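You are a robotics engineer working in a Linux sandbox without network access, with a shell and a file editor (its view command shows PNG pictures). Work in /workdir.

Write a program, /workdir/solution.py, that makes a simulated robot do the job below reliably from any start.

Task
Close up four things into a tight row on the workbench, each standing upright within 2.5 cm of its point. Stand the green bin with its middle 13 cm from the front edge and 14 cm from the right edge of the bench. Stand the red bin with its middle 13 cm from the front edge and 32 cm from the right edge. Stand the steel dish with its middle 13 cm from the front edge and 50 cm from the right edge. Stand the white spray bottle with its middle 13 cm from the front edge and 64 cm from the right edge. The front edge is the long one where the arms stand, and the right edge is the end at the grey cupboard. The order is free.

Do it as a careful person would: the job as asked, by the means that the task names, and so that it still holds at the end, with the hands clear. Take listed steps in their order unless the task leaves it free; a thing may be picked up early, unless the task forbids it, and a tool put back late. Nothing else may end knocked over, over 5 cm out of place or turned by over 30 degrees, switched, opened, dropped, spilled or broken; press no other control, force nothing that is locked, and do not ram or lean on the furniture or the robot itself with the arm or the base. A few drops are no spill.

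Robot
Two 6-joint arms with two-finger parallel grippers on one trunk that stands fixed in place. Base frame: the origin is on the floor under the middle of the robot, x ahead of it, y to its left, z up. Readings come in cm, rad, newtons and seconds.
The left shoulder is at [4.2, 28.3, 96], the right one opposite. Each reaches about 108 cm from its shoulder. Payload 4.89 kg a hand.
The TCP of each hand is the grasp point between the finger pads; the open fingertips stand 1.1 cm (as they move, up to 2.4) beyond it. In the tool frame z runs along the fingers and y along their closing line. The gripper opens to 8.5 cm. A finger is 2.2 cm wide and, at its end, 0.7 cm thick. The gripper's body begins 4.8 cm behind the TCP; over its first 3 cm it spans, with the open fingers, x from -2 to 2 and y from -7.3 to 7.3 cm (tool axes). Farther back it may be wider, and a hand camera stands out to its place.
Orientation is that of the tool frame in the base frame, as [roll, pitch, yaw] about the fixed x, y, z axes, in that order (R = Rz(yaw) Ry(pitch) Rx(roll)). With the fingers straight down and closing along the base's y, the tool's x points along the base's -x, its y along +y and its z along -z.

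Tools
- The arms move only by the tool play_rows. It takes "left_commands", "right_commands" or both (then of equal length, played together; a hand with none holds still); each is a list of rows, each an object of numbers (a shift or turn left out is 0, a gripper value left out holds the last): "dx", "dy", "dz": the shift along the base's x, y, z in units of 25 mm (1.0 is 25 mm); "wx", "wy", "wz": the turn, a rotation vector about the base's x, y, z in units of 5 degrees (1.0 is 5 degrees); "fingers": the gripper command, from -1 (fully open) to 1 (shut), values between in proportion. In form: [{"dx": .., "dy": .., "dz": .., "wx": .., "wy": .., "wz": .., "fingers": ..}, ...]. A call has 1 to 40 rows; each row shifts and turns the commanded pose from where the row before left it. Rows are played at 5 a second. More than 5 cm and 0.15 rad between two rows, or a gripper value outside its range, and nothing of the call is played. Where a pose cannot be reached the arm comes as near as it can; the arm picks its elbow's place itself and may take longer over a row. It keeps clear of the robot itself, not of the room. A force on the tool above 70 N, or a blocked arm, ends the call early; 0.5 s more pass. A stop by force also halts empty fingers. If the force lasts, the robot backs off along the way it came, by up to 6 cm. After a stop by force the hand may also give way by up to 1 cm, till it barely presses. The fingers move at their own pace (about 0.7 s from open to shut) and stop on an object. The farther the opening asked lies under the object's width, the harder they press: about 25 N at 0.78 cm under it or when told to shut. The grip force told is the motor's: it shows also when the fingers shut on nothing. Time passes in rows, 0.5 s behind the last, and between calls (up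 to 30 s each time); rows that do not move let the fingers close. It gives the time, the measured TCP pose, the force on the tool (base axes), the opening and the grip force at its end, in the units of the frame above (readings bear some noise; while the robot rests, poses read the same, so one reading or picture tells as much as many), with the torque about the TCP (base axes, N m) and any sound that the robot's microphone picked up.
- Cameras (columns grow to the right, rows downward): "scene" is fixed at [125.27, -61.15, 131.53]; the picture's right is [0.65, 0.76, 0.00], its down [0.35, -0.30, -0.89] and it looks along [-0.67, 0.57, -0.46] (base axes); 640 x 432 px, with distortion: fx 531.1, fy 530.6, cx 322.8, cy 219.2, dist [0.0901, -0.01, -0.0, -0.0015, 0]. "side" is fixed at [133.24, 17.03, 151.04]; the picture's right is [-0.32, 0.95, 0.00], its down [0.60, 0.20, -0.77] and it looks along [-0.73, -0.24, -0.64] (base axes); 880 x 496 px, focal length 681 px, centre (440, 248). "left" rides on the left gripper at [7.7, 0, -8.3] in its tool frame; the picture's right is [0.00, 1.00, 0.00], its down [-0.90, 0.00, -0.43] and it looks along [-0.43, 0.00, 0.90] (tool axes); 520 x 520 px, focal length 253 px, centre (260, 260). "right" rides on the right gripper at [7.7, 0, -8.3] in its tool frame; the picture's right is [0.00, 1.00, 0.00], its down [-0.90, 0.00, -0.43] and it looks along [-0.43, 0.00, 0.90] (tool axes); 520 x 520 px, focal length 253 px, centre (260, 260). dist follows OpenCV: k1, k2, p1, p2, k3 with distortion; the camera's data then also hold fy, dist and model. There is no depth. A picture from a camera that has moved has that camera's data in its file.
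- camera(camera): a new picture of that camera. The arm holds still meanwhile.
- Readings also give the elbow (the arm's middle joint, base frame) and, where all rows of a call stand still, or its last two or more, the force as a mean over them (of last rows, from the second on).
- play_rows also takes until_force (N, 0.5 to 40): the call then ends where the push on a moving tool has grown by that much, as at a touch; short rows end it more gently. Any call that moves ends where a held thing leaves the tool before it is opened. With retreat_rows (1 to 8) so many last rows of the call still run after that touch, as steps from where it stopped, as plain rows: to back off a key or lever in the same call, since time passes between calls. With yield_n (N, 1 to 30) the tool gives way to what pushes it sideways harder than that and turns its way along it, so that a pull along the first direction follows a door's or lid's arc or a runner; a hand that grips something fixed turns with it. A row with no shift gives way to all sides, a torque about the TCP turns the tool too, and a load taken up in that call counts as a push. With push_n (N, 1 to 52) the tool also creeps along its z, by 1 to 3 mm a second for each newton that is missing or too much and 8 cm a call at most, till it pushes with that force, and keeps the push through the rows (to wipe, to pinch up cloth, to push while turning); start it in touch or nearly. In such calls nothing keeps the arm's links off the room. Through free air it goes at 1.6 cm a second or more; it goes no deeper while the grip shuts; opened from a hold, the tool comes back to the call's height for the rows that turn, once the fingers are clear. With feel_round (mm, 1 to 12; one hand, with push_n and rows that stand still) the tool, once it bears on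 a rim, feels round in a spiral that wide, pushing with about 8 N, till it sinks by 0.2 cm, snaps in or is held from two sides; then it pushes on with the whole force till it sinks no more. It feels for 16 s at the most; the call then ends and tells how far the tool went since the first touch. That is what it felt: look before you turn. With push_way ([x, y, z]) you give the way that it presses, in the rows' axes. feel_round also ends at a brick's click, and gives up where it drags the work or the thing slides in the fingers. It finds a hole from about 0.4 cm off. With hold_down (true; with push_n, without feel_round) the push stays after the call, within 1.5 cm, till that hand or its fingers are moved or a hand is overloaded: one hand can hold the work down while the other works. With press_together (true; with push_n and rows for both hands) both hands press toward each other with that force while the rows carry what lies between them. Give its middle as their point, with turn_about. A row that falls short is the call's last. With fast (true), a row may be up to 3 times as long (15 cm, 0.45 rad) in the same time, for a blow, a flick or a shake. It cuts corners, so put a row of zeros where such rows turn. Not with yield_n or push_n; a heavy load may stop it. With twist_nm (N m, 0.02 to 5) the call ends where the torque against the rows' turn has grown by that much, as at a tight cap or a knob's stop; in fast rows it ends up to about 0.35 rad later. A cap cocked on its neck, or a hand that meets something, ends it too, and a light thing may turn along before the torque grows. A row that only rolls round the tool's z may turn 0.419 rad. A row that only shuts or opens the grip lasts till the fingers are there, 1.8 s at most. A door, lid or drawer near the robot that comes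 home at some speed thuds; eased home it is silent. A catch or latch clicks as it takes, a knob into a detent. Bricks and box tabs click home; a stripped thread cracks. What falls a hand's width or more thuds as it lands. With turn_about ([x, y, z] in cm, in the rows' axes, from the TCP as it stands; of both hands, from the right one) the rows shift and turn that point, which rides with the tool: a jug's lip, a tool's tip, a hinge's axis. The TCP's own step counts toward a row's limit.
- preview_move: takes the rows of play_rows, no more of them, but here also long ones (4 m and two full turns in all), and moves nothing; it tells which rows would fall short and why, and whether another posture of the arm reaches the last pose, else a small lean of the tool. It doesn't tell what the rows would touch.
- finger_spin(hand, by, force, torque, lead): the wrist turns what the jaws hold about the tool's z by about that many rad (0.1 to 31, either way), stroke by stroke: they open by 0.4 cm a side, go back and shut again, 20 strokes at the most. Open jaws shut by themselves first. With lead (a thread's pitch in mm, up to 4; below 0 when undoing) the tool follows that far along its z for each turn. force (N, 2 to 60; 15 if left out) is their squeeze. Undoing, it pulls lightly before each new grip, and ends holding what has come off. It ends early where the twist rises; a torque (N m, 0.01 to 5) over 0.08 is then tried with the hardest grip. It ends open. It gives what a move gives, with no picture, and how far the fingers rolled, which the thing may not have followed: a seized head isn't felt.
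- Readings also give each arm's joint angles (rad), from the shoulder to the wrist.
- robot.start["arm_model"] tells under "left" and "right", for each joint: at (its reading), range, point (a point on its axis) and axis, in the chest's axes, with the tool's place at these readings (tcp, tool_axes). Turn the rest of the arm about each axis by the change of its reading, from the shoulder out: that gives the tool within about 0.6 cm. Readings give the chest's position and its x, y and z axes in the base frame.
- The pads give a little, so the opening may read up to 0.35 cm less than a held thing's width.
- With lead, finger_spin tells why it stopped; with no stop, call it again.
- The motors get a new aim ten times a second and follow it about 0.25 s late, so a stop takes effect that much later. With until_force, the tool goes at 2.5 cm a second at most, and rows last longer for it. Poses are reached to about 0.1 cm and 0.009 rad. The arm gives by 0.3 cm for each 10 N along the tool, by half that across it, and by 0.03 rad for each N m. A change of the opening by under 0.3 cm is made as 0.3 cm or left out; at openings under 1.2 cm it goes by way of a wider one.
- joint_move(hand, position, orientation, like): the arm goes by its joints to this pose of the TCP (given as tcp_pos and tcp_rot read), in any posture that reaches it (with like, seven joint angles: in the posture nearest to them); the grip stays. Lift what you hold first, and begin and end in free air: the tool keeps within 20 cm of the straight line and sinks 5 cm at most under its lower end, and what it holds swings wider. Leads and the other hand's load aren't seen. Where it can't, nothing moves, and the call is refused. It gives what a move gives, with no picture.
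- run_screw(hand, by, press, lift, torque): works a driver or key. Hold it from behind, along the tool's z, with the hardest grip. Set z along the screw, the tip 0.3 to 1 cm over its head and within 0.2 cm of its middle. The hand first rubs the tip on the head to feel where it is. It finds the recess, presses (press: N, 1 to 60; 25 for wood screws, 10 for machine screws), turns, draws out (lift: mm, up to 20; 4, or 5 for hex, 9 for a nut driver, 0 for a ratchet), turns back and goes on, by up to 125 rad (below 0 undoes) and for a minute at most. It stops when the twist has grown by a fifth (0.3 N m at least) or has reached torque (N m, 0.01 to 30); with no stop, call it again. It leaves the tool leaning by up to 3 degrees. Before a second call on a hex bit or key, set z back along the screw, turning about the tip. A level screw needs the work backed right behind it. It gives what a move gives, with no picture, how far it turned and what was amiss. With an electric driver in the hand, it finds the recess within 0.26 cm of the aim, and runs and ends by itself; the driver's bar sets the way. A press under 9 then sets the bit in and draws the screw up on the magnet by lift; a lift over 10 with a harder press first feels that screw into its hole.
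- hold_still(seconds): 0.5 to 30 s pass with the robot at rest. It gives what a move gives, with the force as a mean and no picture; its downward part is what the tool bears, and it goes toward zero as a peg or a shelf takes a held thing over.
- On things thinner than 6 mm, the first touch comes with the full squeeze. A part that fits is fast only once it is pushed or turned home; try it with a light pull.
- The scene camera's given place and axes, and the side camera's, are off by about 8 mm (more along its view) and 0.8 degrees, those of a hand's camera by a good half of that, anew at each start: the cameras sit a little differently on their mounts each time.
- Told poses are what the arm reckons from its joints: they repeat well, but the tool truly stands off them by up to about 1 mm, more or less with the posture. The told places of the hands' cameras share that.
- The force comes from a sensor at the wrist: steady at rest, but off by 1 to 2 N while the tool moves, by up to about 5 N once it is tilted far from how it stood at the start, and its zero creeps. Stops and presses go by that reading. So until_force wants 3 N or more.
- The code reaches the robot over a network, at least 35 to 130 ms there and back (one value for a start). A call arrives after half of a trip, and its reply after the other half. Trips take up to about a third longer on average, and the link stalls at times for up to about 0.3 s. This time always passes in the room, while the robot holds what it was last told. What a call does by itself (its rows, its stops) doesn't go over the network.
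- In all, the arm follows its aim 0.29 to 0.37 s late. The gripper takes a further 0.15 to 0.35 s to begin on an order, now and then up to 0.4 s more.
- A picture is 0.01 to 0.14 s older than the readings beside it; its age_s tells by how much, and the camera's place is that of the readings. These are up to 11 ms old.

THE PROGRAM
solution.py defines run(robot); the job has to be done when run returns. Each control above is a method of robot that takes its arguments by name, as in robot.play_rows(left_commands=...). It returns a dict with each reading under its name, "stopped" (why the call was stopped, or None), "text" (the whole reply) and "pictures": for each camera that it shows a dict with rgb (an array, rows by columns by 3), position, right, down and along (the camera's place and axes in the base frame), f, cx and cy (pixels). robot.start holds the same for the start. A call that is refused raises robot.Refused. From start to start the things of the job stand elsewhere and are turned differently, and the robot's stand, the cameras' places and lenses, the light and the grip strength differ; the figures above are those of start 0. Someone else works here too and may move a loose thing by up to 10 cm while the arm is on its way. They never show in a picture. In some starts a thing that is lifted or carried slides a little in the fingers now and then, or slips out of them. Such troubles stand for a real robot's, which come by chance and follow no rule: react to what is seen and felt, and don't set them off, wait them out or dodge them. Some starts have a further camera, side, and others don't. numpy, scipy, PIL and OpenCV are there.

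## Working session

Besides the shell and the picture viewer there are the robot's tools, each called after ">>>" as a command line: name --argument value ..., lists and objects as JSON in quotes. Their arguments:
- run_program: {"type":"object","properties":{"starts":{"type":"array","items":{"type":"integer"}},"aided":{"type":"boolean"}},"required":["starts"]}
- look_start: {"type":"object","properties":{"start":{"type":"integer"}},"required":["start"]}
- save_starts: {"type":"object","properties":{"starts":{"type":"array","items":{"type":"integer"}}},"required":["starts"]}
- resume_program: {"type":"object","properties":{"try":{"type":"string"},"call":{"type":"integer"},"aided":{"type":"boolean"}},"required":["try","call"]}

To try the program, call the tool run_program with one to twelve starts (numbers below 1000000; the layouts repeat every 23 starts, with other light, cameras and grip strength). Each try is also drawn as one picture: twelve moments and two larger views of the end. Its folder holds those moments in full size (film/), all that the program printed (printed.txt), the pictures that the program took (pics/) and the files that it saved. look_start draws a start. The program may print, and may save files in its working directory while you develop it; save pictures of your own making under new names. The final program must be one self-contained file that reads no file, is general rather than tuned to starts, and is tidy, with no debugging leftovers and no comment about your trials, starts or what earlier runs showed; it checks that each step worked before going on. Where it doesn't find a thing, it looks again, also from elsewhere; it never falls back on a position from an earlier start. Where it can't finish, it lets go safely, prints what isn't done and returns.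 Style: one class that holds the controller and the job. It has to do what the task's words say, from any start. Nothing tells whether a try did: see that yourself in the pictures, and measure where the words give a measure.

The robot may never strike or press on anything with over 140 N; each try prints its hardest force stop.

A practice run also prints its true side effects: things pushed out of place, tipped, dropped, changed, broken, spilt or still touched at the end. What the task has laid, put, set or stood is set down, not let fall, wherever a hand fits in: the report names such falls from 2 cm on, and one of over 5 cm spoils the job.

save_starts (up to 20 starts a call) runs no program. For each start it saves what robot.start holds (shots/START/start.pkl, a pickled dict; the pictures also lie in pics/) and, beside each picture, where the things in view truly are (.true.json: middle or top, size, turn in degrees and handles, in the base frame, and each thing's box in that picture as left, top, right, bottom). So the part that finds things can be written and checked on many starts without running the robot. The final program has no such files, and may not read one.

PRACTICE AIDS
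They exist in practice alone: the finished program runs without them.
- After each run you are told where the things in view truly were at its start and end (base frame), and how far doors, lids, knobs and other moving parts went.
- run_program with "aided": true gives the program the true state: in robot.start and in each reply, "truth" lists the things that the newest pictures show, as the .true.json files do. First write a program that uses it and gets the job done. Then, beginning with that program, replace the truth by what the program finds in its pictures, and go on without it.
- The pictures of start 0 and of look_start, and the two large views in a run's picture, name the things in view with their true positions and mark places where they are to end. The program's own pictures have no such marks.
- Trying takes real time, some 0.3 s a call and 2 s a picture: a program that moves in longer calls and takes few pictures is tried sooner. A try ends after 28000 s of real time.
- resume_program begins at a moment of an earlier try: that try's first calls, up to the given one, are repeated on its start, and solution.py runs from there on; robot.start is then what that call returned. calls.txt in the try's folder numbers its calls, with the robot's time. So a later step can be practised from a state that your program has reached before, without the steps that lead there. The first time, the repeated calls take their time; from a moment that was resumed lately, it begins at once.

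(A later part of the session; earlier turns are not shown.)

>>> run_program --starts '[3,5,1,2,4,6,7,8,9,10]'

```text
start 3: the program ran to its end; ended at 201 s after 105 calls; force stops 0; side effects: none; picture: runs/008_start3/film.png
truly, at the start (base frame, cm): green parts bin middle [75.3, -33.3, 84.2], turned -90.0 degrees; workbench middle [100.8, 89.2, 39.0], turned -90.0 degrees; red parts bin middle [75.4, -17.0, 84.2], turned -90.0 degrees; steel parts dish middle [81.2, 8.2, 80.1], turned -174.0 degrees; cleaner spray middle [73.9, 45.1, 91.5], turned 0.0 degrees; cleaner spray trigger middle [70.2, 45.1, 100.5], turned to -0.0 degrees (shut 0.0, open 20.0); tester power switch middle [97.0, -38.0, 83.8], slid to 0.0 (shut 0.0, open 1.8); test key middle [98.0, -33.5, 83.5], slid to -0.0 (shut 0.0, open 0.4); probe arm middle [106.3, -27.5, 91.1], turned to 100.0 degrees (shut -3.0, open 100.0)
truly, at the end (base frame, cm): green parts bin middle [78.2, -42.2, 84.3], turned -90.0 degrees; workbench middle [100.8, 89.2, 39.0], turned -90.0 degrees; red parts bin middle [78.0, -24.2, 84.3], turned -90.0 degrees; steel parts dish middle [78.0, -6.1, 80.1], turned -172.0 degrees; cleaner spray middle [77.7, 7.5, 91.5], turned 0.0 degrees
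truly, parts that move: cleaner spray trigger turns from 0 (shut) to 20 (open) degrees: -0 at the start, -0 to -0 on the way, -0 at the end; tester power switch slides from 0 (shut) to 18 (open) mm: 0 at the start, 0 to 0 on the way, 0 at the end; test key slides from 0 (shut) to 4 (open) mm: -0 at the start, -0 to -0 on the way, -0 at the end; probe arm turns from -3 (shut) to 100 (open) degrees: 100 at the start, 100 to 100 on the way, 100 at the end; counting scale tare button slides from 0 (shut) to 2 (open) mm: -0 at the start, -0 to -0 on the way, -0 at the end
done: the green bin stands 0.2 cm from its point
done: the red bin stands 0.3 cm from its point
done: the steel dish stands 0.2 cm from its point
done: the spray bottle stands 0.1 cm from its point

start 5: the program ran to its end; ended at 204 s after 105 calls; force stops 0; side effects: none; picture: runs/008_start5/film.png
truly, at the start (base frame, cm): green parts bin middle [75.1, -19.7, 84.2], turned -90.0 degrees; workbench middle [100.8, 89.2, 39.0], turned -90.0 degrees; red parts bin middle [75.9, 8.9, 84.2], turned -90.0 degrees; steel parts dish middle [74.5, 26.3, 80.1], turned -176.0 degrees; cleaner spray middle [70.4, 41.0, 91.5], turned 0.0 degrees; cleaner spray trigger middle [66.7, 41.0, 100.5], turned to -0.0 degrees (shut 0.0, open 20.0); lead wire middle [92.9, 32.4, 78.2]; lead wire middle [95.9, 35.7, 78.2]; thermostat middle [93.5, 9.1, 78.9], turned 2.0 degrees; lead wire middle [99.5, 31.7, 78.2]
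truly, at the end (base frame, cm): green parts bin middle [78.0, -42.3, 84.3], turned -90.0 degrees; workbench middle [100.8, 89.2, 39.0], turned -90.0 degrees; red parts bin middle [77.8, -24.3, 84.3], turned -90.0 degrees; steel parts dish middle [78.0, -6.1, 80.1], turned 157.0 degrees; cleaner spray middle [77.4, 7.4, 91.5], turned 0.0 degrees
truly, parts that move: cleaner spray trigger turns from 0 (shut) to 20 (open) degrees: -0 at the start, -0 to -0 on the way, -0 at the end; tester power switch slides from 0 (shut) to 18 (open) mm: 0 at the start, 0 to 0 on the way, 0 at the end; test key slides from 0 (shut) to 4 (open) mm: -0 at the start, -0 to -0 on the way, -0 at the end; probe arm turns from -3 (shut) to 100 (open) degrees: 100 at the start, 100 to 100 on the way, 100 at the end; counting scale tare button slides from 0 (shut) to 2 (open) mm: -0 at the start, -0 to -0 on the way, -0 at the end
done: the green bin stands 0.1 cm from its point
done: the red bin stands 0.4 cm from its point
done: the steel dish stands 0.4 cm from its point
done: the spray bottle stands 0.2 cm from its point

start 1: the program ran to its end; ended at 195 s after 105 calls; force stops 0; side effects: none; picture: runs/008_start1/film.png
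truly, at the start (base frame, cm): green parts bin middle [71.4, -28.9, 84.2], turned -90.0 degrees; workbench middle [90.8, 89.3, 39.0], turned -90.0 degrees; red parts bin middle [67.2, 0.2, 84.2], turned -90.0 degrees; steel parts dish middle [70.3, 20.7, 80.1], turned -1.0 degrees; cleaner spray middle [75.4, 55.1, 91.5], turned 0.0 degrees; tester power switch middle [87.0, -38.0, 83.8], slid to 0.0 (shut 0.0, open 1.8); test key middle [88.0, -33.5, 83.5], slid to -0.0 (shut 0.0, open 0.4); probe arm middle [96.3, -27.5, 91.1], turned to 100.0 degrees (shut -3.0, open 100.0); marker pen middle [88.0, -50.0, 78.9], turned 0.0 degrees; thermostat middle [83.5, 9.1, 78.9], turned 2.0 degrees; thermostat middle [87.3, 12.4, 78.9], turned 7.0 degrees; lead wire middle [82.9, 32.5, 78.2]; cleaner spray trigger middle [71.8, 55.1, 100.5], turned to -0.0 degrees (shut 0.0, open 20.0)
truly, at the end (base frame, cm): green parts bin middle [68.2, -42.2, 84.3], turned -90.0 degrees; workbench middle [90.8, 89.3, 39.0], turned -90.0 degrees; red parts bin middle [68.2, -24.2, 84.3], turned -90.0 degrees; steel parts dish middle [67.8, -6.1, 80.1], turned 0.0 degrees; cleaner spray middle [68.0, 7.6, 91.5], turned 0.0 degrees
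truly, parts that move: tester power switch slides from 0 (shut) to 18 (open) mm: 0 at the start, 0 to 0 on the way, 0 at the end; test key slides from 0 (shut) to 4 (open) mm: -0 at the start, -0 to -0 on the way, -0 at the end; probe arm turns from -3 (shut) to 100 (open) degrees: 100 at the start, 100 to 100 on the way, 100 at the end; cleaner spray trigger turns from 0 (shut) to 20 (open) degrees: -0 at the start, -0 to -0 on the way, -0 at the end; top second small parts cabinet drawer slides from 0 (shut) to 125 (open) mm: 0 at the start, 0 to 0 on the way, 0 at the end; top third small parts cabinet drawer slides from 0 (shut) to 125 (open) mm: 0 at the start, 0 to 0 on the way, 0 at the end; counting scale tare button slides from 0 (shut) to 2 (open) mm: -0 at the start, -0 to -0 on the way, -0 at the end
done: the green bin stands 0.1 cm from its point
done: the red bin stands 0.2 cm from its point
done: the steel dish stands 0.2 cm from its point
done: the spray bottle stands 0.3 cm from its point

start 2: the program ran to its end; ended at 440 s after 281 calls; force stops 0; side effects: none; picture: runs/008_start2/film.png
truly, at the start (base frame, cm): green parts bin middle [70.2, -16.9, 84.2], turned -90.0 degrees; workbench middle [95.8, 94.2, 39.0], turned -90.0 degrees; red parts bin middle [73.0, 1.0, 84.2], turned -90.0 degrees; steel parts dish middle [69.7, 24.9, 80.1], turned -6.0 degrees; cleaner spray middle [65.0, 64.2, 91.5], turned 0.0 degrees; cleaner spray trigger middle [61.3, 64.2, 100.5], turned to -0.0 degrees (shut 0.0, open 20.0); test key middle [93.0, -28.5, 83.5], slid to -0.0 (shut 0.0, open 0.4); tester power switch middle [92.0, -33.0, 83.8], slid to 0.0 (shut 0.0, open 1.8)
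truly, at the end (base frame, cm): green parts bin middle [72.9, -37.0, 84.3], turned -90.0 degrees; workbench middle [95.8, 94.2, 39.0], turned -90.0 degrees; red parts bin middle [72.9, -19.1, 84.3], turned -90.0 degrees; steel parts dish middle [73.2, -0.8, 80.1], turned -3.0 degrees; cleaner spray middle [65.0, 64.2, 91.5], turned 0.0 degrees; cleaner spray trigger middle [61.3, 64.2, 100.5], turned to -0.0 degrees (shut 0.0, open 20.0)
truly, parts that move: cleaner spray trigger turns from 0 (shut) to 20 (open) degrees: -0 at the start, -0 to -0 on the way, -0 at the end; test key slides from 0 (shut) to 4 (open) mm: -0 at the start, -0 to -0 on the way, -0 at the end; tester power switch slides from 0 (shut) to 18 (open) mm: 0 at the start, 0 to 0 on the way, 0 at the end; probe arm turns from -3 (shut) to 100 (open) degrees: 100 at the start, 100 to 100 on the way, 100 at the end; top right small parts cabinet drawer slides from 0 (shut) to 125 (open) mm: 0 at the start, 0 to 0 on the way, 0 at the end; second right small parts cabinet drawer slides from 0 (shut) to 125 (open) mm: 0 at the start, 0 to 0 on the way, 0 at the end; top third small parts cabinet drawer slides from 0 (shut) to 125 (open) mm: 0 at the start, 0 to 0 on the way, 0 at the end; counting scale tare button slides from 0 (shut) to 2 (open) mm: -0 at the start, -0 to -0 on the way, -0 at the end
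done: the green bin stands 0.2 cm from its point
done: the red bin stands 0.3 cm from its point
done: the steel dish stands 0.5 cm from its point
not done: the spray bottle stands 51.9 cm from its point

start 4: the program ran to its end; ended at 223 s after 120 calls; force stops 0; side effects: none; picture: runs/008_start4/film.png
truly, at the start (base frame, cm): green parts bin middle [69.5, -19.7, 84.2], turned -90.0 degrees; workbench middle [95.8, 89.2, 39.0], turned -90.0 degrees; red parts bin middle [70.2, 0.9, 84.2], turned -90.0 degrees; steel parts dish middle [73.0, 21.0, 80.1], turned -90.0 degrees; cleaner spray middle [75.8, 50.3, 91.5], turned 0.0 degrees; cleaner spray trigger middle [72.1, 50.3, 100.5], turned to -0.0 degrees (shut 0.0, open 20.0); test key middle [93.0, -33.5, 83.5], slid to -0.0 (shut 0.0, open 0.4); tester power switch middle [92.0, -38.0, 83.8], slid to 0.0 (shut 0.0, open 1.8); probe arm middle [101.3, -27.5, 91.1], turned to 100.0 degrees (shut -3.0, open 100.0)
truly, at the end (base frame, cm): green parts bin middle [73.1, -41.9, 84.3], turned -90.0 degrees; workbench middle [95.8, 89.2, 39.0], turned -90.0 degrees; red parts bin middle [73.1, -24.0, 84.3], turned -90.0 degrees; steel parts dish middle [73.0, -6.0, 80.1], turned -87.0 degrees; cleaner spray middle [72.7, 7.8, 91.5], turned -1.0 degrees
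truly, parts that move: cleaner spray trigger turns from 0 (shut) to 20 (open) degrees: -0 at the start, -0 to -0 on the way, -0 at the end; test key slides from 0 (shut) to 4 (open) mm: -0 at the start, -0 to -0 on the way, -0 at the end; tester power switch slides from 0 (shut) to 18 (open) mm: 0 at the start, 0 to 0 on the way, 0 at the end; probe arm turns from -3 (shut) to 100 (open) degrees: 100 at the start, 100 to 100 on the way, 100 at the end; counting scale tare button slides from 0 (shut) to 2 (open) mm: -0 at the start, -0 to -0 on the way, -0 at the end
done: the green bin stands 0.3 cm from its point
done: the red bin stands 0.7 cm from its point
done: the steel dish stands 0.5 cm from its point
done: the spray bottle stands 0.2 cm from its point

start 6: the program ran to its end; ended at 396 s after 209 calls; force stops 0; side effects: spray tipped; picture: runs/008_start6/film.png
truly, at the start (base frame, cm): green parts bin middle [72.1, -27.2, 84.2], turned -90.0 degrees; workbench middle [95.8, 94.3, 39.0], turned -90.0 degrees; red parts bin middle [73.3, -0.6, 84.2], turned -90.0 degrees; steel parts dish middle [79.3, 25.4, 80.1], turned 93.0 degrees; cleaner spray middle [72.5, 59.4, 91.5], turned 0.0 degrees; cleaner spray trigger middle [68.9, 59.4, 100.5], turned to -0.0 degrees (shut 0.0, open 20.0); thermostat middle [88.5, 14.1, 78.9], turned 2.0 degrees
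truly, at the end (base frame, cm): green parts bin middle [73.1, -37.4, 84.3], turned -90.0 degrees; workbench middle [95.8, 94.3, 39.0], turned -90.0 degrees; red parts bin middle [73.1, -19.4, 84.3], turned -90.0 degrees; steel parts dish middle [72.0, -1.4, 81.2], turned 85.0 degrees; cleaner spray middle [70.2, 14.5, 82.0], turned -7.0 degrees
truly, parts that move: cleaner spray trigger turns from 0 (shut) to 20 (open) degrees: -0 at the start, -0 to -0 on the way, -0 at the end; tester power switch slides from 0 (shut) to 18 (open) mm: 0 at the start, 0 to 0 on the way, 0 at the end; test key slides from 0 (shut) to 4 (open) mm: -0 at the start, -0 to -0 on the way, -0 at the end; probe arm turns from -3 (shut) to 100 (open) degrees: 100 at the start, 100 to 100 on the way, 100 at the end; counting scale tare button slides from 0 (shut) to 2 (open) mm: -0 at the start, -0 to -0 on the way, -0 at the end
done: the green bin stands 0.4 cm from its point
done: the red bin stands 0.2 cm from its point
done: the steel dish stands 0.8 cm from its point
not done: the spray bottle was not found standing on the bench

start 7: the program ran to its end; ended at 199 s after 105 calls; force stops 0; side effects: none; picture: runs/008_start7/film.png
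truly, at the start (base frame, cm): green parts bin middle [68.5, -28.5, 84.2], turned -90.0 degrees; workbench middle [90.8, 94.2, 39.0], turned -90.0 degrees; red parts bin middle [64.1, 4.8, 84.2], turned -90.0 degrees; steel parts dish middle [72.7, 22.8, 80.1], turned -94.0 degrees; cleaner spray middle [75.2, 38.1, 91.5], turned 0.0 degrees; cleaner spray trigger middle [71.5, 38.1, 100.5], turned to -0.0 degrees (shut 0.0, open 20.0); tester power switch middle [87.0, -33.0, 83.8], slid to 0.0 (shut 0.0, open 1.8); test key middle [88.0, -28.5, 83.5], slid to -0.0 (shut 0.0, open 0.4); probe arm middle [96.3, -22.5, 91.1], turned to 100.0 degrees (shut -3.0, open 100.0); marker pen middle [88.0, -45.0, 78.9], turned 0.0 degrees; thermostat middle [83.5, 14.1, 78.9], turned 2.0 degrees; thermostat middle [87.3, 17.4, 78.9], turned 7.0 degrees; lead wire middle [82.9, 37.4, 78.2]
truly, at the end (base frame, cm): green parts bin middle [68.0, -37.3, 84.3], turned -90.0 degrees; workbench middle [90.8, 94.2, 39.0], turned -90.0 degrees; red parts bin middle [68.2, -19.4, 84.3], turned -90.0 degrees; steel parts dish middle [67.8, -1.8, 80.1], turned -94.0 degrees; cleaner spray middle [67.9, 12.5, 91.5], turned -1.0 degrees; cleaner spray trigger middle [64.3, 12.5, 100.5], turned to -0.0 degrees (shut 0.0, open 20.0)
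truly, parts that move: cleaner spray trigger turns from 0 (shut) to 20 (open) degrees: -0 at the start, -0 to -0 on the way, -0 at the end; tester power switch slides from 0 (shut) to 18 (open) mm: 0 at the start, 0 to 0 on the way, 0 at the end; test key slides from 0 (shut) to 4 (open) mm: -0 at the start, -0 to -0 on the way, -0 at the end; probe arm turns from -3 (shut) to 100 (open) degrees: 100 at the start, 100 to 100 on the way, 100 at the end
done: the green bin stands 0.3 cm from its point
done: the red bin stands 0.4 cm from its point
done: the steel dish stands 0.4 cm from its point
done: the spray bottle stands 0.3 cm from its point

start 8: the program ran to its end; ended at 239 s after 125 calls; force stops 0; side effects: none; picture: runs/008_start8/film.png
truly, at the start (base frame, cm): green parts bin middle [72.9, -35.4, 84.2], turned -90.0 degrees; workbench middle [95.8, 89.2, 39.0], turned -90.0 degrees; red parts bin middle [68.9, -7.8, 84.2], turned -90.0 degrees; steel parts dish middle [77.5, 15.8, 80.1], turned -93.0 degrees; cleaner spray middle [76.8, 60.3, 91.5], turned 0.0 degrees; cleaner spray trigger middle [73.1, 60.3, 100.5], turned to -0.0 degrees (shut 0.0, open 20.0); lead wire middle [87.9, 32.4, 78.2]
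truly, at the end (base frame, cm): green parts bin middle [73.1, -42.1, 84.3], turned -90.0 degrees; workbench middle [95.8, 89.2, 39.0], turned -90.0 degrees; red parts bin middle [73.0, -24.1, 84.3], turned -90.0 degrees; steel parts dish middle [72.9, -6.0, 80.1], turned -92.0 degrees; cleaner spray middle [72.4, 7.9, 91.5], turned 0.0 degrees; counting scale tare button middle [66.4, 67.5, 79.9], slid to -0.0 (shut 0.0, open 0.2)
truly, parts that move: cleaner spray trigger turns from 0 (shut) to 20 (open) degrees: -0 at the start, -0 to -0 on the way, -0 at the end; counting scale tare button slides from 0 (shut) to 2 (open) mm: -0 at the start, -0 to -0 on the way, -0 at the end; tester power switch slides from 0 (shut) to 18 (open) mm: 0 at the start, 0 to 0 on the way, 0 at the end; test key slides from 0 (shut) to 4 (open) mm: -0 at the start, -0 to -0 on the way, -0 at the end; probe arm turns from -3 (shut) to 100 (open) degrees: 100 at the start, 100 to 100 on the way, 100 at the end
done: the green bin stands 0.3 cm from its point
done: the red bin stands 0.5 cm from its point
done: the steel dish stands 0.2 cm from its point
done: the spray bottle stands 0.1 cm from its point

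start 9: the program ran to its end; ended at 194 s after 105 calls; force stops 0; side effects: none; picture: runs/008_start9/film.png
truly, at the start (base frame, cm): green parts bin middle [76.2, -20.3, 84.2], turned -90.0 degrees; workbench middle [95.8, 89.2, 39.0], turned -90.0 degrees; red parts bin middle [68.9, 4.4, 84.2], turned -90.0 degrees; steel parts dish middle [77.1, 21.8, 80.1], turned 174.0 degrees; cleaner spray middle [79.5, 41.4, 91.5], turned 0.0 degrees; cleaner spray trigger middle [75.8, 41.4, 100.5], turned to -0.0 degrees (shut 0.0, open 20.0); tester power switch middle [92.0, -38.0, 83.8], slid to 0.0 (shut 0.0, open 1.8); test key middle [93.0, -33.5, 83.5], slid to -0.0 (shut 0.0, open 0.4); probe arm middle [101.3, -27.5, 91.1], turned to 100.0 degrees (shut -3.0, open 100.0); lead wire middle [87.9, 32.4, 78.2]; marker pen middle [93.0, -50.0, 78.9], turned 0.0 degrees; lead wire middle [90.9, 35.7, 78.2]
truly, at the end (base frame, cm): green parts bin middle [73.0, -42.2, 84.3], turned -90.0 degrees; workbench middle [95.8, 89.2, 39.0], turned -90.0 degrees; red parts bin middle [73.2, -24.2, 84.3], turned -90.0 degrees; steel parts dish middle [72.4, -6.0, 80.1], turned 174.0 degrees; cleaner spray middle [72.3, 7.7, 91.5], turned 0.0 degrees; counting scale tare button middle [66.4, 67.5, 79.9], slid to -0.0 (shut 0.0, open 0.2)
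truly, parts that move: cleaner spray trigger turns from 0 (shut) to 20 (open) degrees: -0 at the start, -0 to -0 on the way, -0 at the end; tester power switch slides from 0 (shut) to 18 (open) mm: 0 at the start, 0 to 0 on the way, 0 at the end; test key slides from 0 (shut) to 4 (open) mm: -0 at the start, -0 to -0 on the way, -0 at the end; probe arm turns from -3 (shut) to 100 (open) degrees: 100 at the start, 100 to 100 on the way, 100 at the end; counting scale tare button slides from 0 (shut) to 2 (open) mm: -0 at the start, -0 to -0 on the way, -0 at the end
done: the green bin stands 0.1 cm from its point
done: the red bin stands 0.4 cm from its point
done: the steel dish stands 0.4 cm from its point
done: the spray bottle stands 0.1 cm from its point

start 10: the program ran to its end; ended at 279 s after 152 calls; force stops 0; side effects: none; picture: runs/008_start10/film.png
truly, at the start (base frame, cm): green parts bin middle [69.7, -35.4, 84.2], turned -90.0 degrees; workbench middle [90.8, 89.2, 39.0], turned -90.0 degrees; red parts bin middle [63.4, -2.0, 84.2], turned -90.0 degrees; steel parts dish middle [70.3, 14.4, 80.1], turned 89.0 degrees; cleaner spray middle [76.6, 52.8, 91.5], turned 0.0 degrees; cleaner spray trigger middle [72.9, 52.8, 100.5], turned to -0.0 degrees (shut 0.0, open 20.0); test key middle [88.0, -33.5, 83.5], slid to -0.0 (shut 0.0, open 0.4); tester power switch middle [87.0, -38.0, 83.8], slid to 0.0 (shut 0.0, open 1.8); lead wire middle [82.9, 32.4, 78.2]; probe arm middle [96.3, -27.5, 91.1], turned to 100.0 degrees (shut -3.0, open 100.0); lead wire middle [85.9, 35.7, 78.2]
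truly, at the end (base frame, cm): green parts bin middle [68.1, -42.0, 84.3], turned -90.0 degrees; workbench middle [90.8, 89.2, 39.0], turned -90.0 degrees; red parts bin middle [68.1, -24.0, 84.3], turned -90.0 degrees; steel parts dish middle [67.8, -6.0, 80.1], turned 91.0 degrees; cleaner spray middle [67.7, 8.0, 91.5], turned 0.0 degrees; counting scale tare button middle [61.4, 67.5, 79.9], slid to -0.0 (shut 0.0, open 0.2)
truly, parts that move: cleaner spray trigger turns from 0 (shut) to 20 (open) degrees: -0 at the start, -0 to -0 on the way, -0 at the end; test key slides from 0 (shut) to 4 (open) mm: -0 at the start, -0 to -0 on the way, -0 at the end; tester power switch slides from 0 (shut) to 18 (open) mm: 0 at the start, 0 to 0 on the way, 0 at the end; probe arm turns from -3 (shut) to 100 (open) degrees: 100 at the start, 100 to 100 on the way, 100 at the end; counting scale tare button slides from 0 (shut) to 2 (open) mm: -0 at the start, -0 to -0 on the way, -0 at the end
done: the green bin stands 0.1 cm from its point
done: the red bin stands 0.2 cm from its point
done: the steel dish stands 0.3 cm from its point
done: the spray bottle stands 0.3 cm from its point
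```

```bash
cd /workdir && echo START6; grep -n "PLAN spray" runs/008_start6/dev.txt | head -3; awk '/PLAN spray/{f=1} f' runs/008_start6/dev.txt | cut -c1-330 | head -40; echo START2; awk '/PLAN spray/{f=1} f' runs/008_start2/dev.txt | cut -c1-260 | head -24; grep -h BENCH runs/008_start*/dev.txt
```

```text
START6
75:PLAN spray bottle left score=2.8 open=7.0 at [ 72.7  59.6 103.5] rpy [0. 0. 1.] -> [ 72.9  12.6 103.5] end [72.9 12.6 -0.1]
PLAN spray bottle left score=2.8 open=7.0 at [ 72.7  59.6 103.5] rpy [0. 0. 1.] -> [ 72.9  12.6 103.5] end [72.9 12.6 -0.1]
  t=201.3 left rows=1 {} pos=[68.53, 52.74, 113.86] F=[0.3, -1.1, 1.1] T=[0.16, 0.05, 0.0] w=7.0 g=0.0 stop=None []
view 34 check spray bottle: True [ 0.  -0.1  0. ] [5566.0, 0.96, 1.0, 859.0, 0.75, 24.0, 0.0]
  t=207.8 left rows=9 {'until_force': 5.0} pos=[72.74, 59.55, 103.53] F=[0.7, -1.2, 0.6] T=[0.16, 0.1, 0.0] w=7.0 g=0.0 stop=None []
view 35 check spray bottle: True [ 0.  -0.1  0.3] [12716.0, 0.68, 1.0, 2661.0, 0.94, 33.0, 0.0]
  load -0.8 [0.15, 0.03, 0.01]
  t=211.5 left rows=1 {} pos=[72.74, 59.55, 103.53] F=[0.7, -1.4, 0.7] T=[0.09, 0.04, 0.0] w=2.4 g=45.3 stop=None []
  t=213.1 left rows=4 {} pos=[72.77, 59.57, 105.01] F=[0.6, -0.4, -7.5] T=[0.06, 0.08, 0.0] w=2.4 g=45.1 stop=None []
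  load 7.5 [0.05, 0.07, 0.0]
  t=221.9 left rows=34 {} pos=[72.63, 12.59, 105.09] F=[0.0, 2.7, 2.9] T=[1.06, -0.02, 0.0] w=2.59 g=44.1 stop=None []
  t=223.3 left rows=6 {'until_force': 7.0} pos=[72.65, 12.49, 105.06] F=[1.0, 0.4, 1.1] T=[0.45, 0.09, 0.01] w=2.59 g=45.4 stop=stopped in row 4 (left hand): the force on the tool changed by as much as was asked; the commanded pose now lies on the row's line, as far along as the tool got []
  t=225.1 left rows=1 {} pos=[72.74, 12.5, 105.05] F=[0.7, -1.2, 1.0] T=[0.18, 0.11, -0.01] w=7.0 g=0.1 stop=None []
  t=231.1 left rows=1 {} pos=[68.67, 5.59, 113.92] F=[0.4, -0.3, 0.9] T=[0.07, 0.05, 0.01] w=8.52 g=0.0 stop=None []
view 36 left t=231.1: red b [ 72.7 -18.6   0.9]; steel [72.4 -1.9  0. ]
view 37 left t=233.8: red b [ 72.6 -18.8   0.8]; steel [71.6 -1.3  0. ]
view 38 left t=236.6: steel [72.2 -1.6  0. ]
view 39 right t=243.3: green [ 72.8 -37.6   0.4]; red b [ 72.8 -19.9   0.2]
view 40 right t=246.7: red b [ 72.7 -19.6  -0. ]
view 41 left t=254.8: steel [72.3 -1.7  0. ]
view 42 left t=258.2: 
view 43 left t=261.3: 
view 44 right t=267.1: green [ 72.6 -37.6   0.2]; red b [ 72.5 -20.    0.1]
view 45 right t=270.4: red b [ 72.6 -19.5   0.1]; steel [72.  -1.8  0. ]
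view 46 left t=277.7: 
view 47 left t=281.1: 
view 48 left t=284.1: 
view 49 right t=290.0: green [ 72.7 -37.6   0.5]
view 50 right t=293.5: red b [ 72.7 -19.6   0.1]
view 51 left t=301.4: steel [72.3 -1.8  0. ]
view 52 left t=304.7: 
view 53 left t=308.1: 
view 54 right t=313.9: green [ 72.7 -37.6   0.3]; red b [ 72.6 -20.    0.4]
view 55 right t=317.4: red b [ 72.7 -19.5   0.2]; steel [71.8 -1.7  0. ]
view 56 left t=324.7: 
view 57 left t=328.1: 
view 58 left t=331.3: 
view 59 right t=337.3: green [ 72.7 -37.7   0.5]
view 60 right t=340.6: red b [ 72.7 -19.6   0.2]
view 61 left t=348.4: steel [72.3 -1.8  0. ]
view 62 left t=352.0: 
START2
PLAN spray bottle left score=2.8 open=7.0 at [ 65.4  64.3 103.2] rpy [ 0.  0. -0.] -> [ 72.9  13.  103.2] end [72.9 13.  -0.1]
  t=219.9 left rows=1 {} pos=[61.21, 57.35, 113.51] F=[0.3, 0.5, 0.3] T=[-0.05, 0.04, -0.01] w=6.99 g=0.0 stop=None []
view 43 check spray bottle: False None [6213.0, 0.94, 1.0, 1066.0, 0.44, 20.0, 0.0]
  t=226.6 left rows=1 {} pos=[61.17, 57.3, 113.52] F=[-0.3, 0.1, 0.1] T=[-0.01, -0.05, 0.0] w=8.49 g=0.1 stop=None []
view 44 left t=226.6: spray [65.4 64.4  0.8]
PLAN spray bottle left score=2.8 open=7.0 at [ 65.4  64.4 103.2] rpy [0. 0. 1.] -> [ 72.9  13.  103.2] end [72.9 13.  -0.1]
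  t=228.5 left rows=1 {} pos=[61.17, 57.3, 113.52] F=[0.1, -0.1, 0.2] T=[0.02, 0.01, 0.0] w=6.99 g=0.0 stop=None []
view 45 check spray bottle: False None [6268.0, 0.95, 1.0, 1072.0, 0.46, 21.0, 0.0]
  t=235.0 left rows=1 {} pos=[61.17, 57.38, 113.51] F=[0.5, 0.1, 0.1] T=[0.01, 0.09, -0.02] w=8.49 g=0.0 stop=None []
view 46 left t=235.0: spray [65.4 64.4  0.6]
PLAN spray bottle left score=2.8 open=7.0 at [ 65.4  64.4 103.2] rpy [0. 0. 1.] -> [ 72.9  13.  103.2] end [72.9 13.  -0.1]
  t=236.7 left rows=1 {} pos=[61.17, 57.39, 113.51] F=[0.6, 0.0, 0.2] T=[0.02, 0.1, 0.0] w=6.99 g=0.1 stop=None []
view 47 check spray bottle: False None [6234.0, 0.94, 1.0, 1076.0, 0.41, 22.0, 0.0]
  t=243.4 left rows=1 {} pos=[61.24, 57.29, 113.51] F=[0.2, 0.2, -0.3] T=[0.01, 0.03, -0.02] w=8.49 g=0.1 stop=None []
view 48 left t=243.4: spray [65.4 64.4  0.5]
view 49 left t=245.3: spray [65.3 64.4  0.5]
PLAN spray bottle left score=2.8 open=7.0 at [ 65.3  64.4 103.2] rpy [0. 0. 0.] -> [ 72.9  13.  103.2] end [72.9 13.  -0.1]
  t=247.3 left rows=1 {} pos=[61.23, 57.41, 113.43] F=[-0.1, -0.1, 0.4] T=[0.04, -0.01, -0.01] w=6.99 g=0.0 stop=None []
view 50 check spray bottle: False None [6207.0, 0.93, 1.0, 1048.0, 0.39, 18.0, 0.0]
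  t=253.7 left rows=1 {} pos=[61.12, 57.3, 113.48] F=[0.2, -0.1, 0.1] T=[0.03, 0.03, -0.01] w=8.49 g=0.1 stop=None []
view 51 left t=253.7: spray [65.4 64.4  0.4]
PLAN spray bottle left score=2.8 open=7.0 at [ 65.4  64.4 103.2] rpy [0. 0. 0.] -> [ 72.9  13.  103.2] end [72.9 13.  -0.1]
  t=255.7 left rows=1 {} pos=[61.12, 57.3, 113.48] F=[0.2, -0.1, 0.2] T=[0.03, 0.01, -0.02] w=6.99 g=0.0 stop=None []
view 52 check spray bottle: False None [6256.0, 0.95, 1.0, 1073.0, 0.4, 23.0, 0.0]
BENCH [ 55.13 -56.18  77.89] -0.13 {'left': [0.04, 0.27, 0.46], 'right': [0.35, 0.23, 0.72]}
BENCH [ 55.12 -56.18  77.89] -0.11 {'left': [0.04, 0.27, 0.46], 'right': [0.35, 0.23, 0.72]}
BENCH [ 54.96 -56.2   77.87] 0.66 {'left': [-0.7, -0.46, 0.31], 'right': [-0.5, -0.04, 0.27]}
BENCH [ 54.9  -56.15  77.87] 0.07 {'left': [-0.7, -0.46, 0.31], 'right': [-0.5, -0.04, 0.27]}
BENCH [ 59.73 -51.    77.78] -0.14 {'left': [-0.35, -0.31, 1.0], 'right': [0.0, 0.5, 0.81]}
BENCH [ 59.71 -51.    77.78] -0.14 {'left': [-0.35, -0.31, 1.0], 'right': [0.0, 0.5, 0.81]}
BENCH [ 65.1  -56.23  77.7 ] 0.06 {'left': [-0.46, -0.31, 0.42], 'right': [0.05, 0.04, 0.57]}
BENCH [ 65.11 -56.23  77.7 ] 0.09 {'left': [-0.46, -0.31, 0.42], 'right': [0.05, 0.04, 0.57]}
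BENCH [ 59.85 -55.97  77.84] -0.24 {'left': [0.62, -0.11, 0.35], 'right': [-0.35, 0.27, 0.88]}
BENCH [ 59.87 -55.98  77.84] -0.1 {'left': [0.62, -0.11, 0.35], 'right': [-0.35, 0.27, 0.88]}
BENCH [ 65.03 -56.29  77.46] -0.15 {'left': [-1.08, 0.04, 0.5], 'right': [0.07, 0.04, 0.04]}
BENCH [ 65.04 -56.29  77.46] -0.07 {'left': [-1.08, 0.04, 0.5], 'right': [0.07, 0.04, 0.04]}
BENCH [ 59.72 -51.4   78.13] -0.2 {'left': [-0.39, -0.46, -0.31], 'right': [-0.5, 0.07, 0.42]}
BENCH [ 59.74 -51.4   78.13] -0.11 {'left': [-0.39, -0.46, -0.31], 'right': [-0.5, 0.07, 0.42]}
BENCH [ 55.   -51.44  77.86] 0.43 {'left': [-0.19, -0.54, -0.07], 'right': [-0.54, -0.46, 1.66]}
BENCH [ 54.96 -51.4   77.86] 0.03 {'left': [-0.19, -0.54, -0.07], 'right': [-0.54, -0.46, 1.66]}
BENCH [ 60.05 -56.08  77.75] -0.22 {'left': [0.0, 0.38, -0.46], 'right': [-0.66, 0.35, 1.08]}
BENCH [ 60.1  -56.11  77.75] 0.09 {'left': [0.0, 0.38, -0.46], 'right': [-0.66, 0.35, 1.08]}
BENCH [ 59.54 -56.09  77.59] 0.17 {'left': [0.35, -0.04, 0.27], 'right': [-0.35, 0.19, 0.19]}
BENCH [ 59.46 -56.06  77.59] -0.18 {'left': [0.35, -0.04, 0.27], 'right': [-0.35, 0.19, 0.19]}
```

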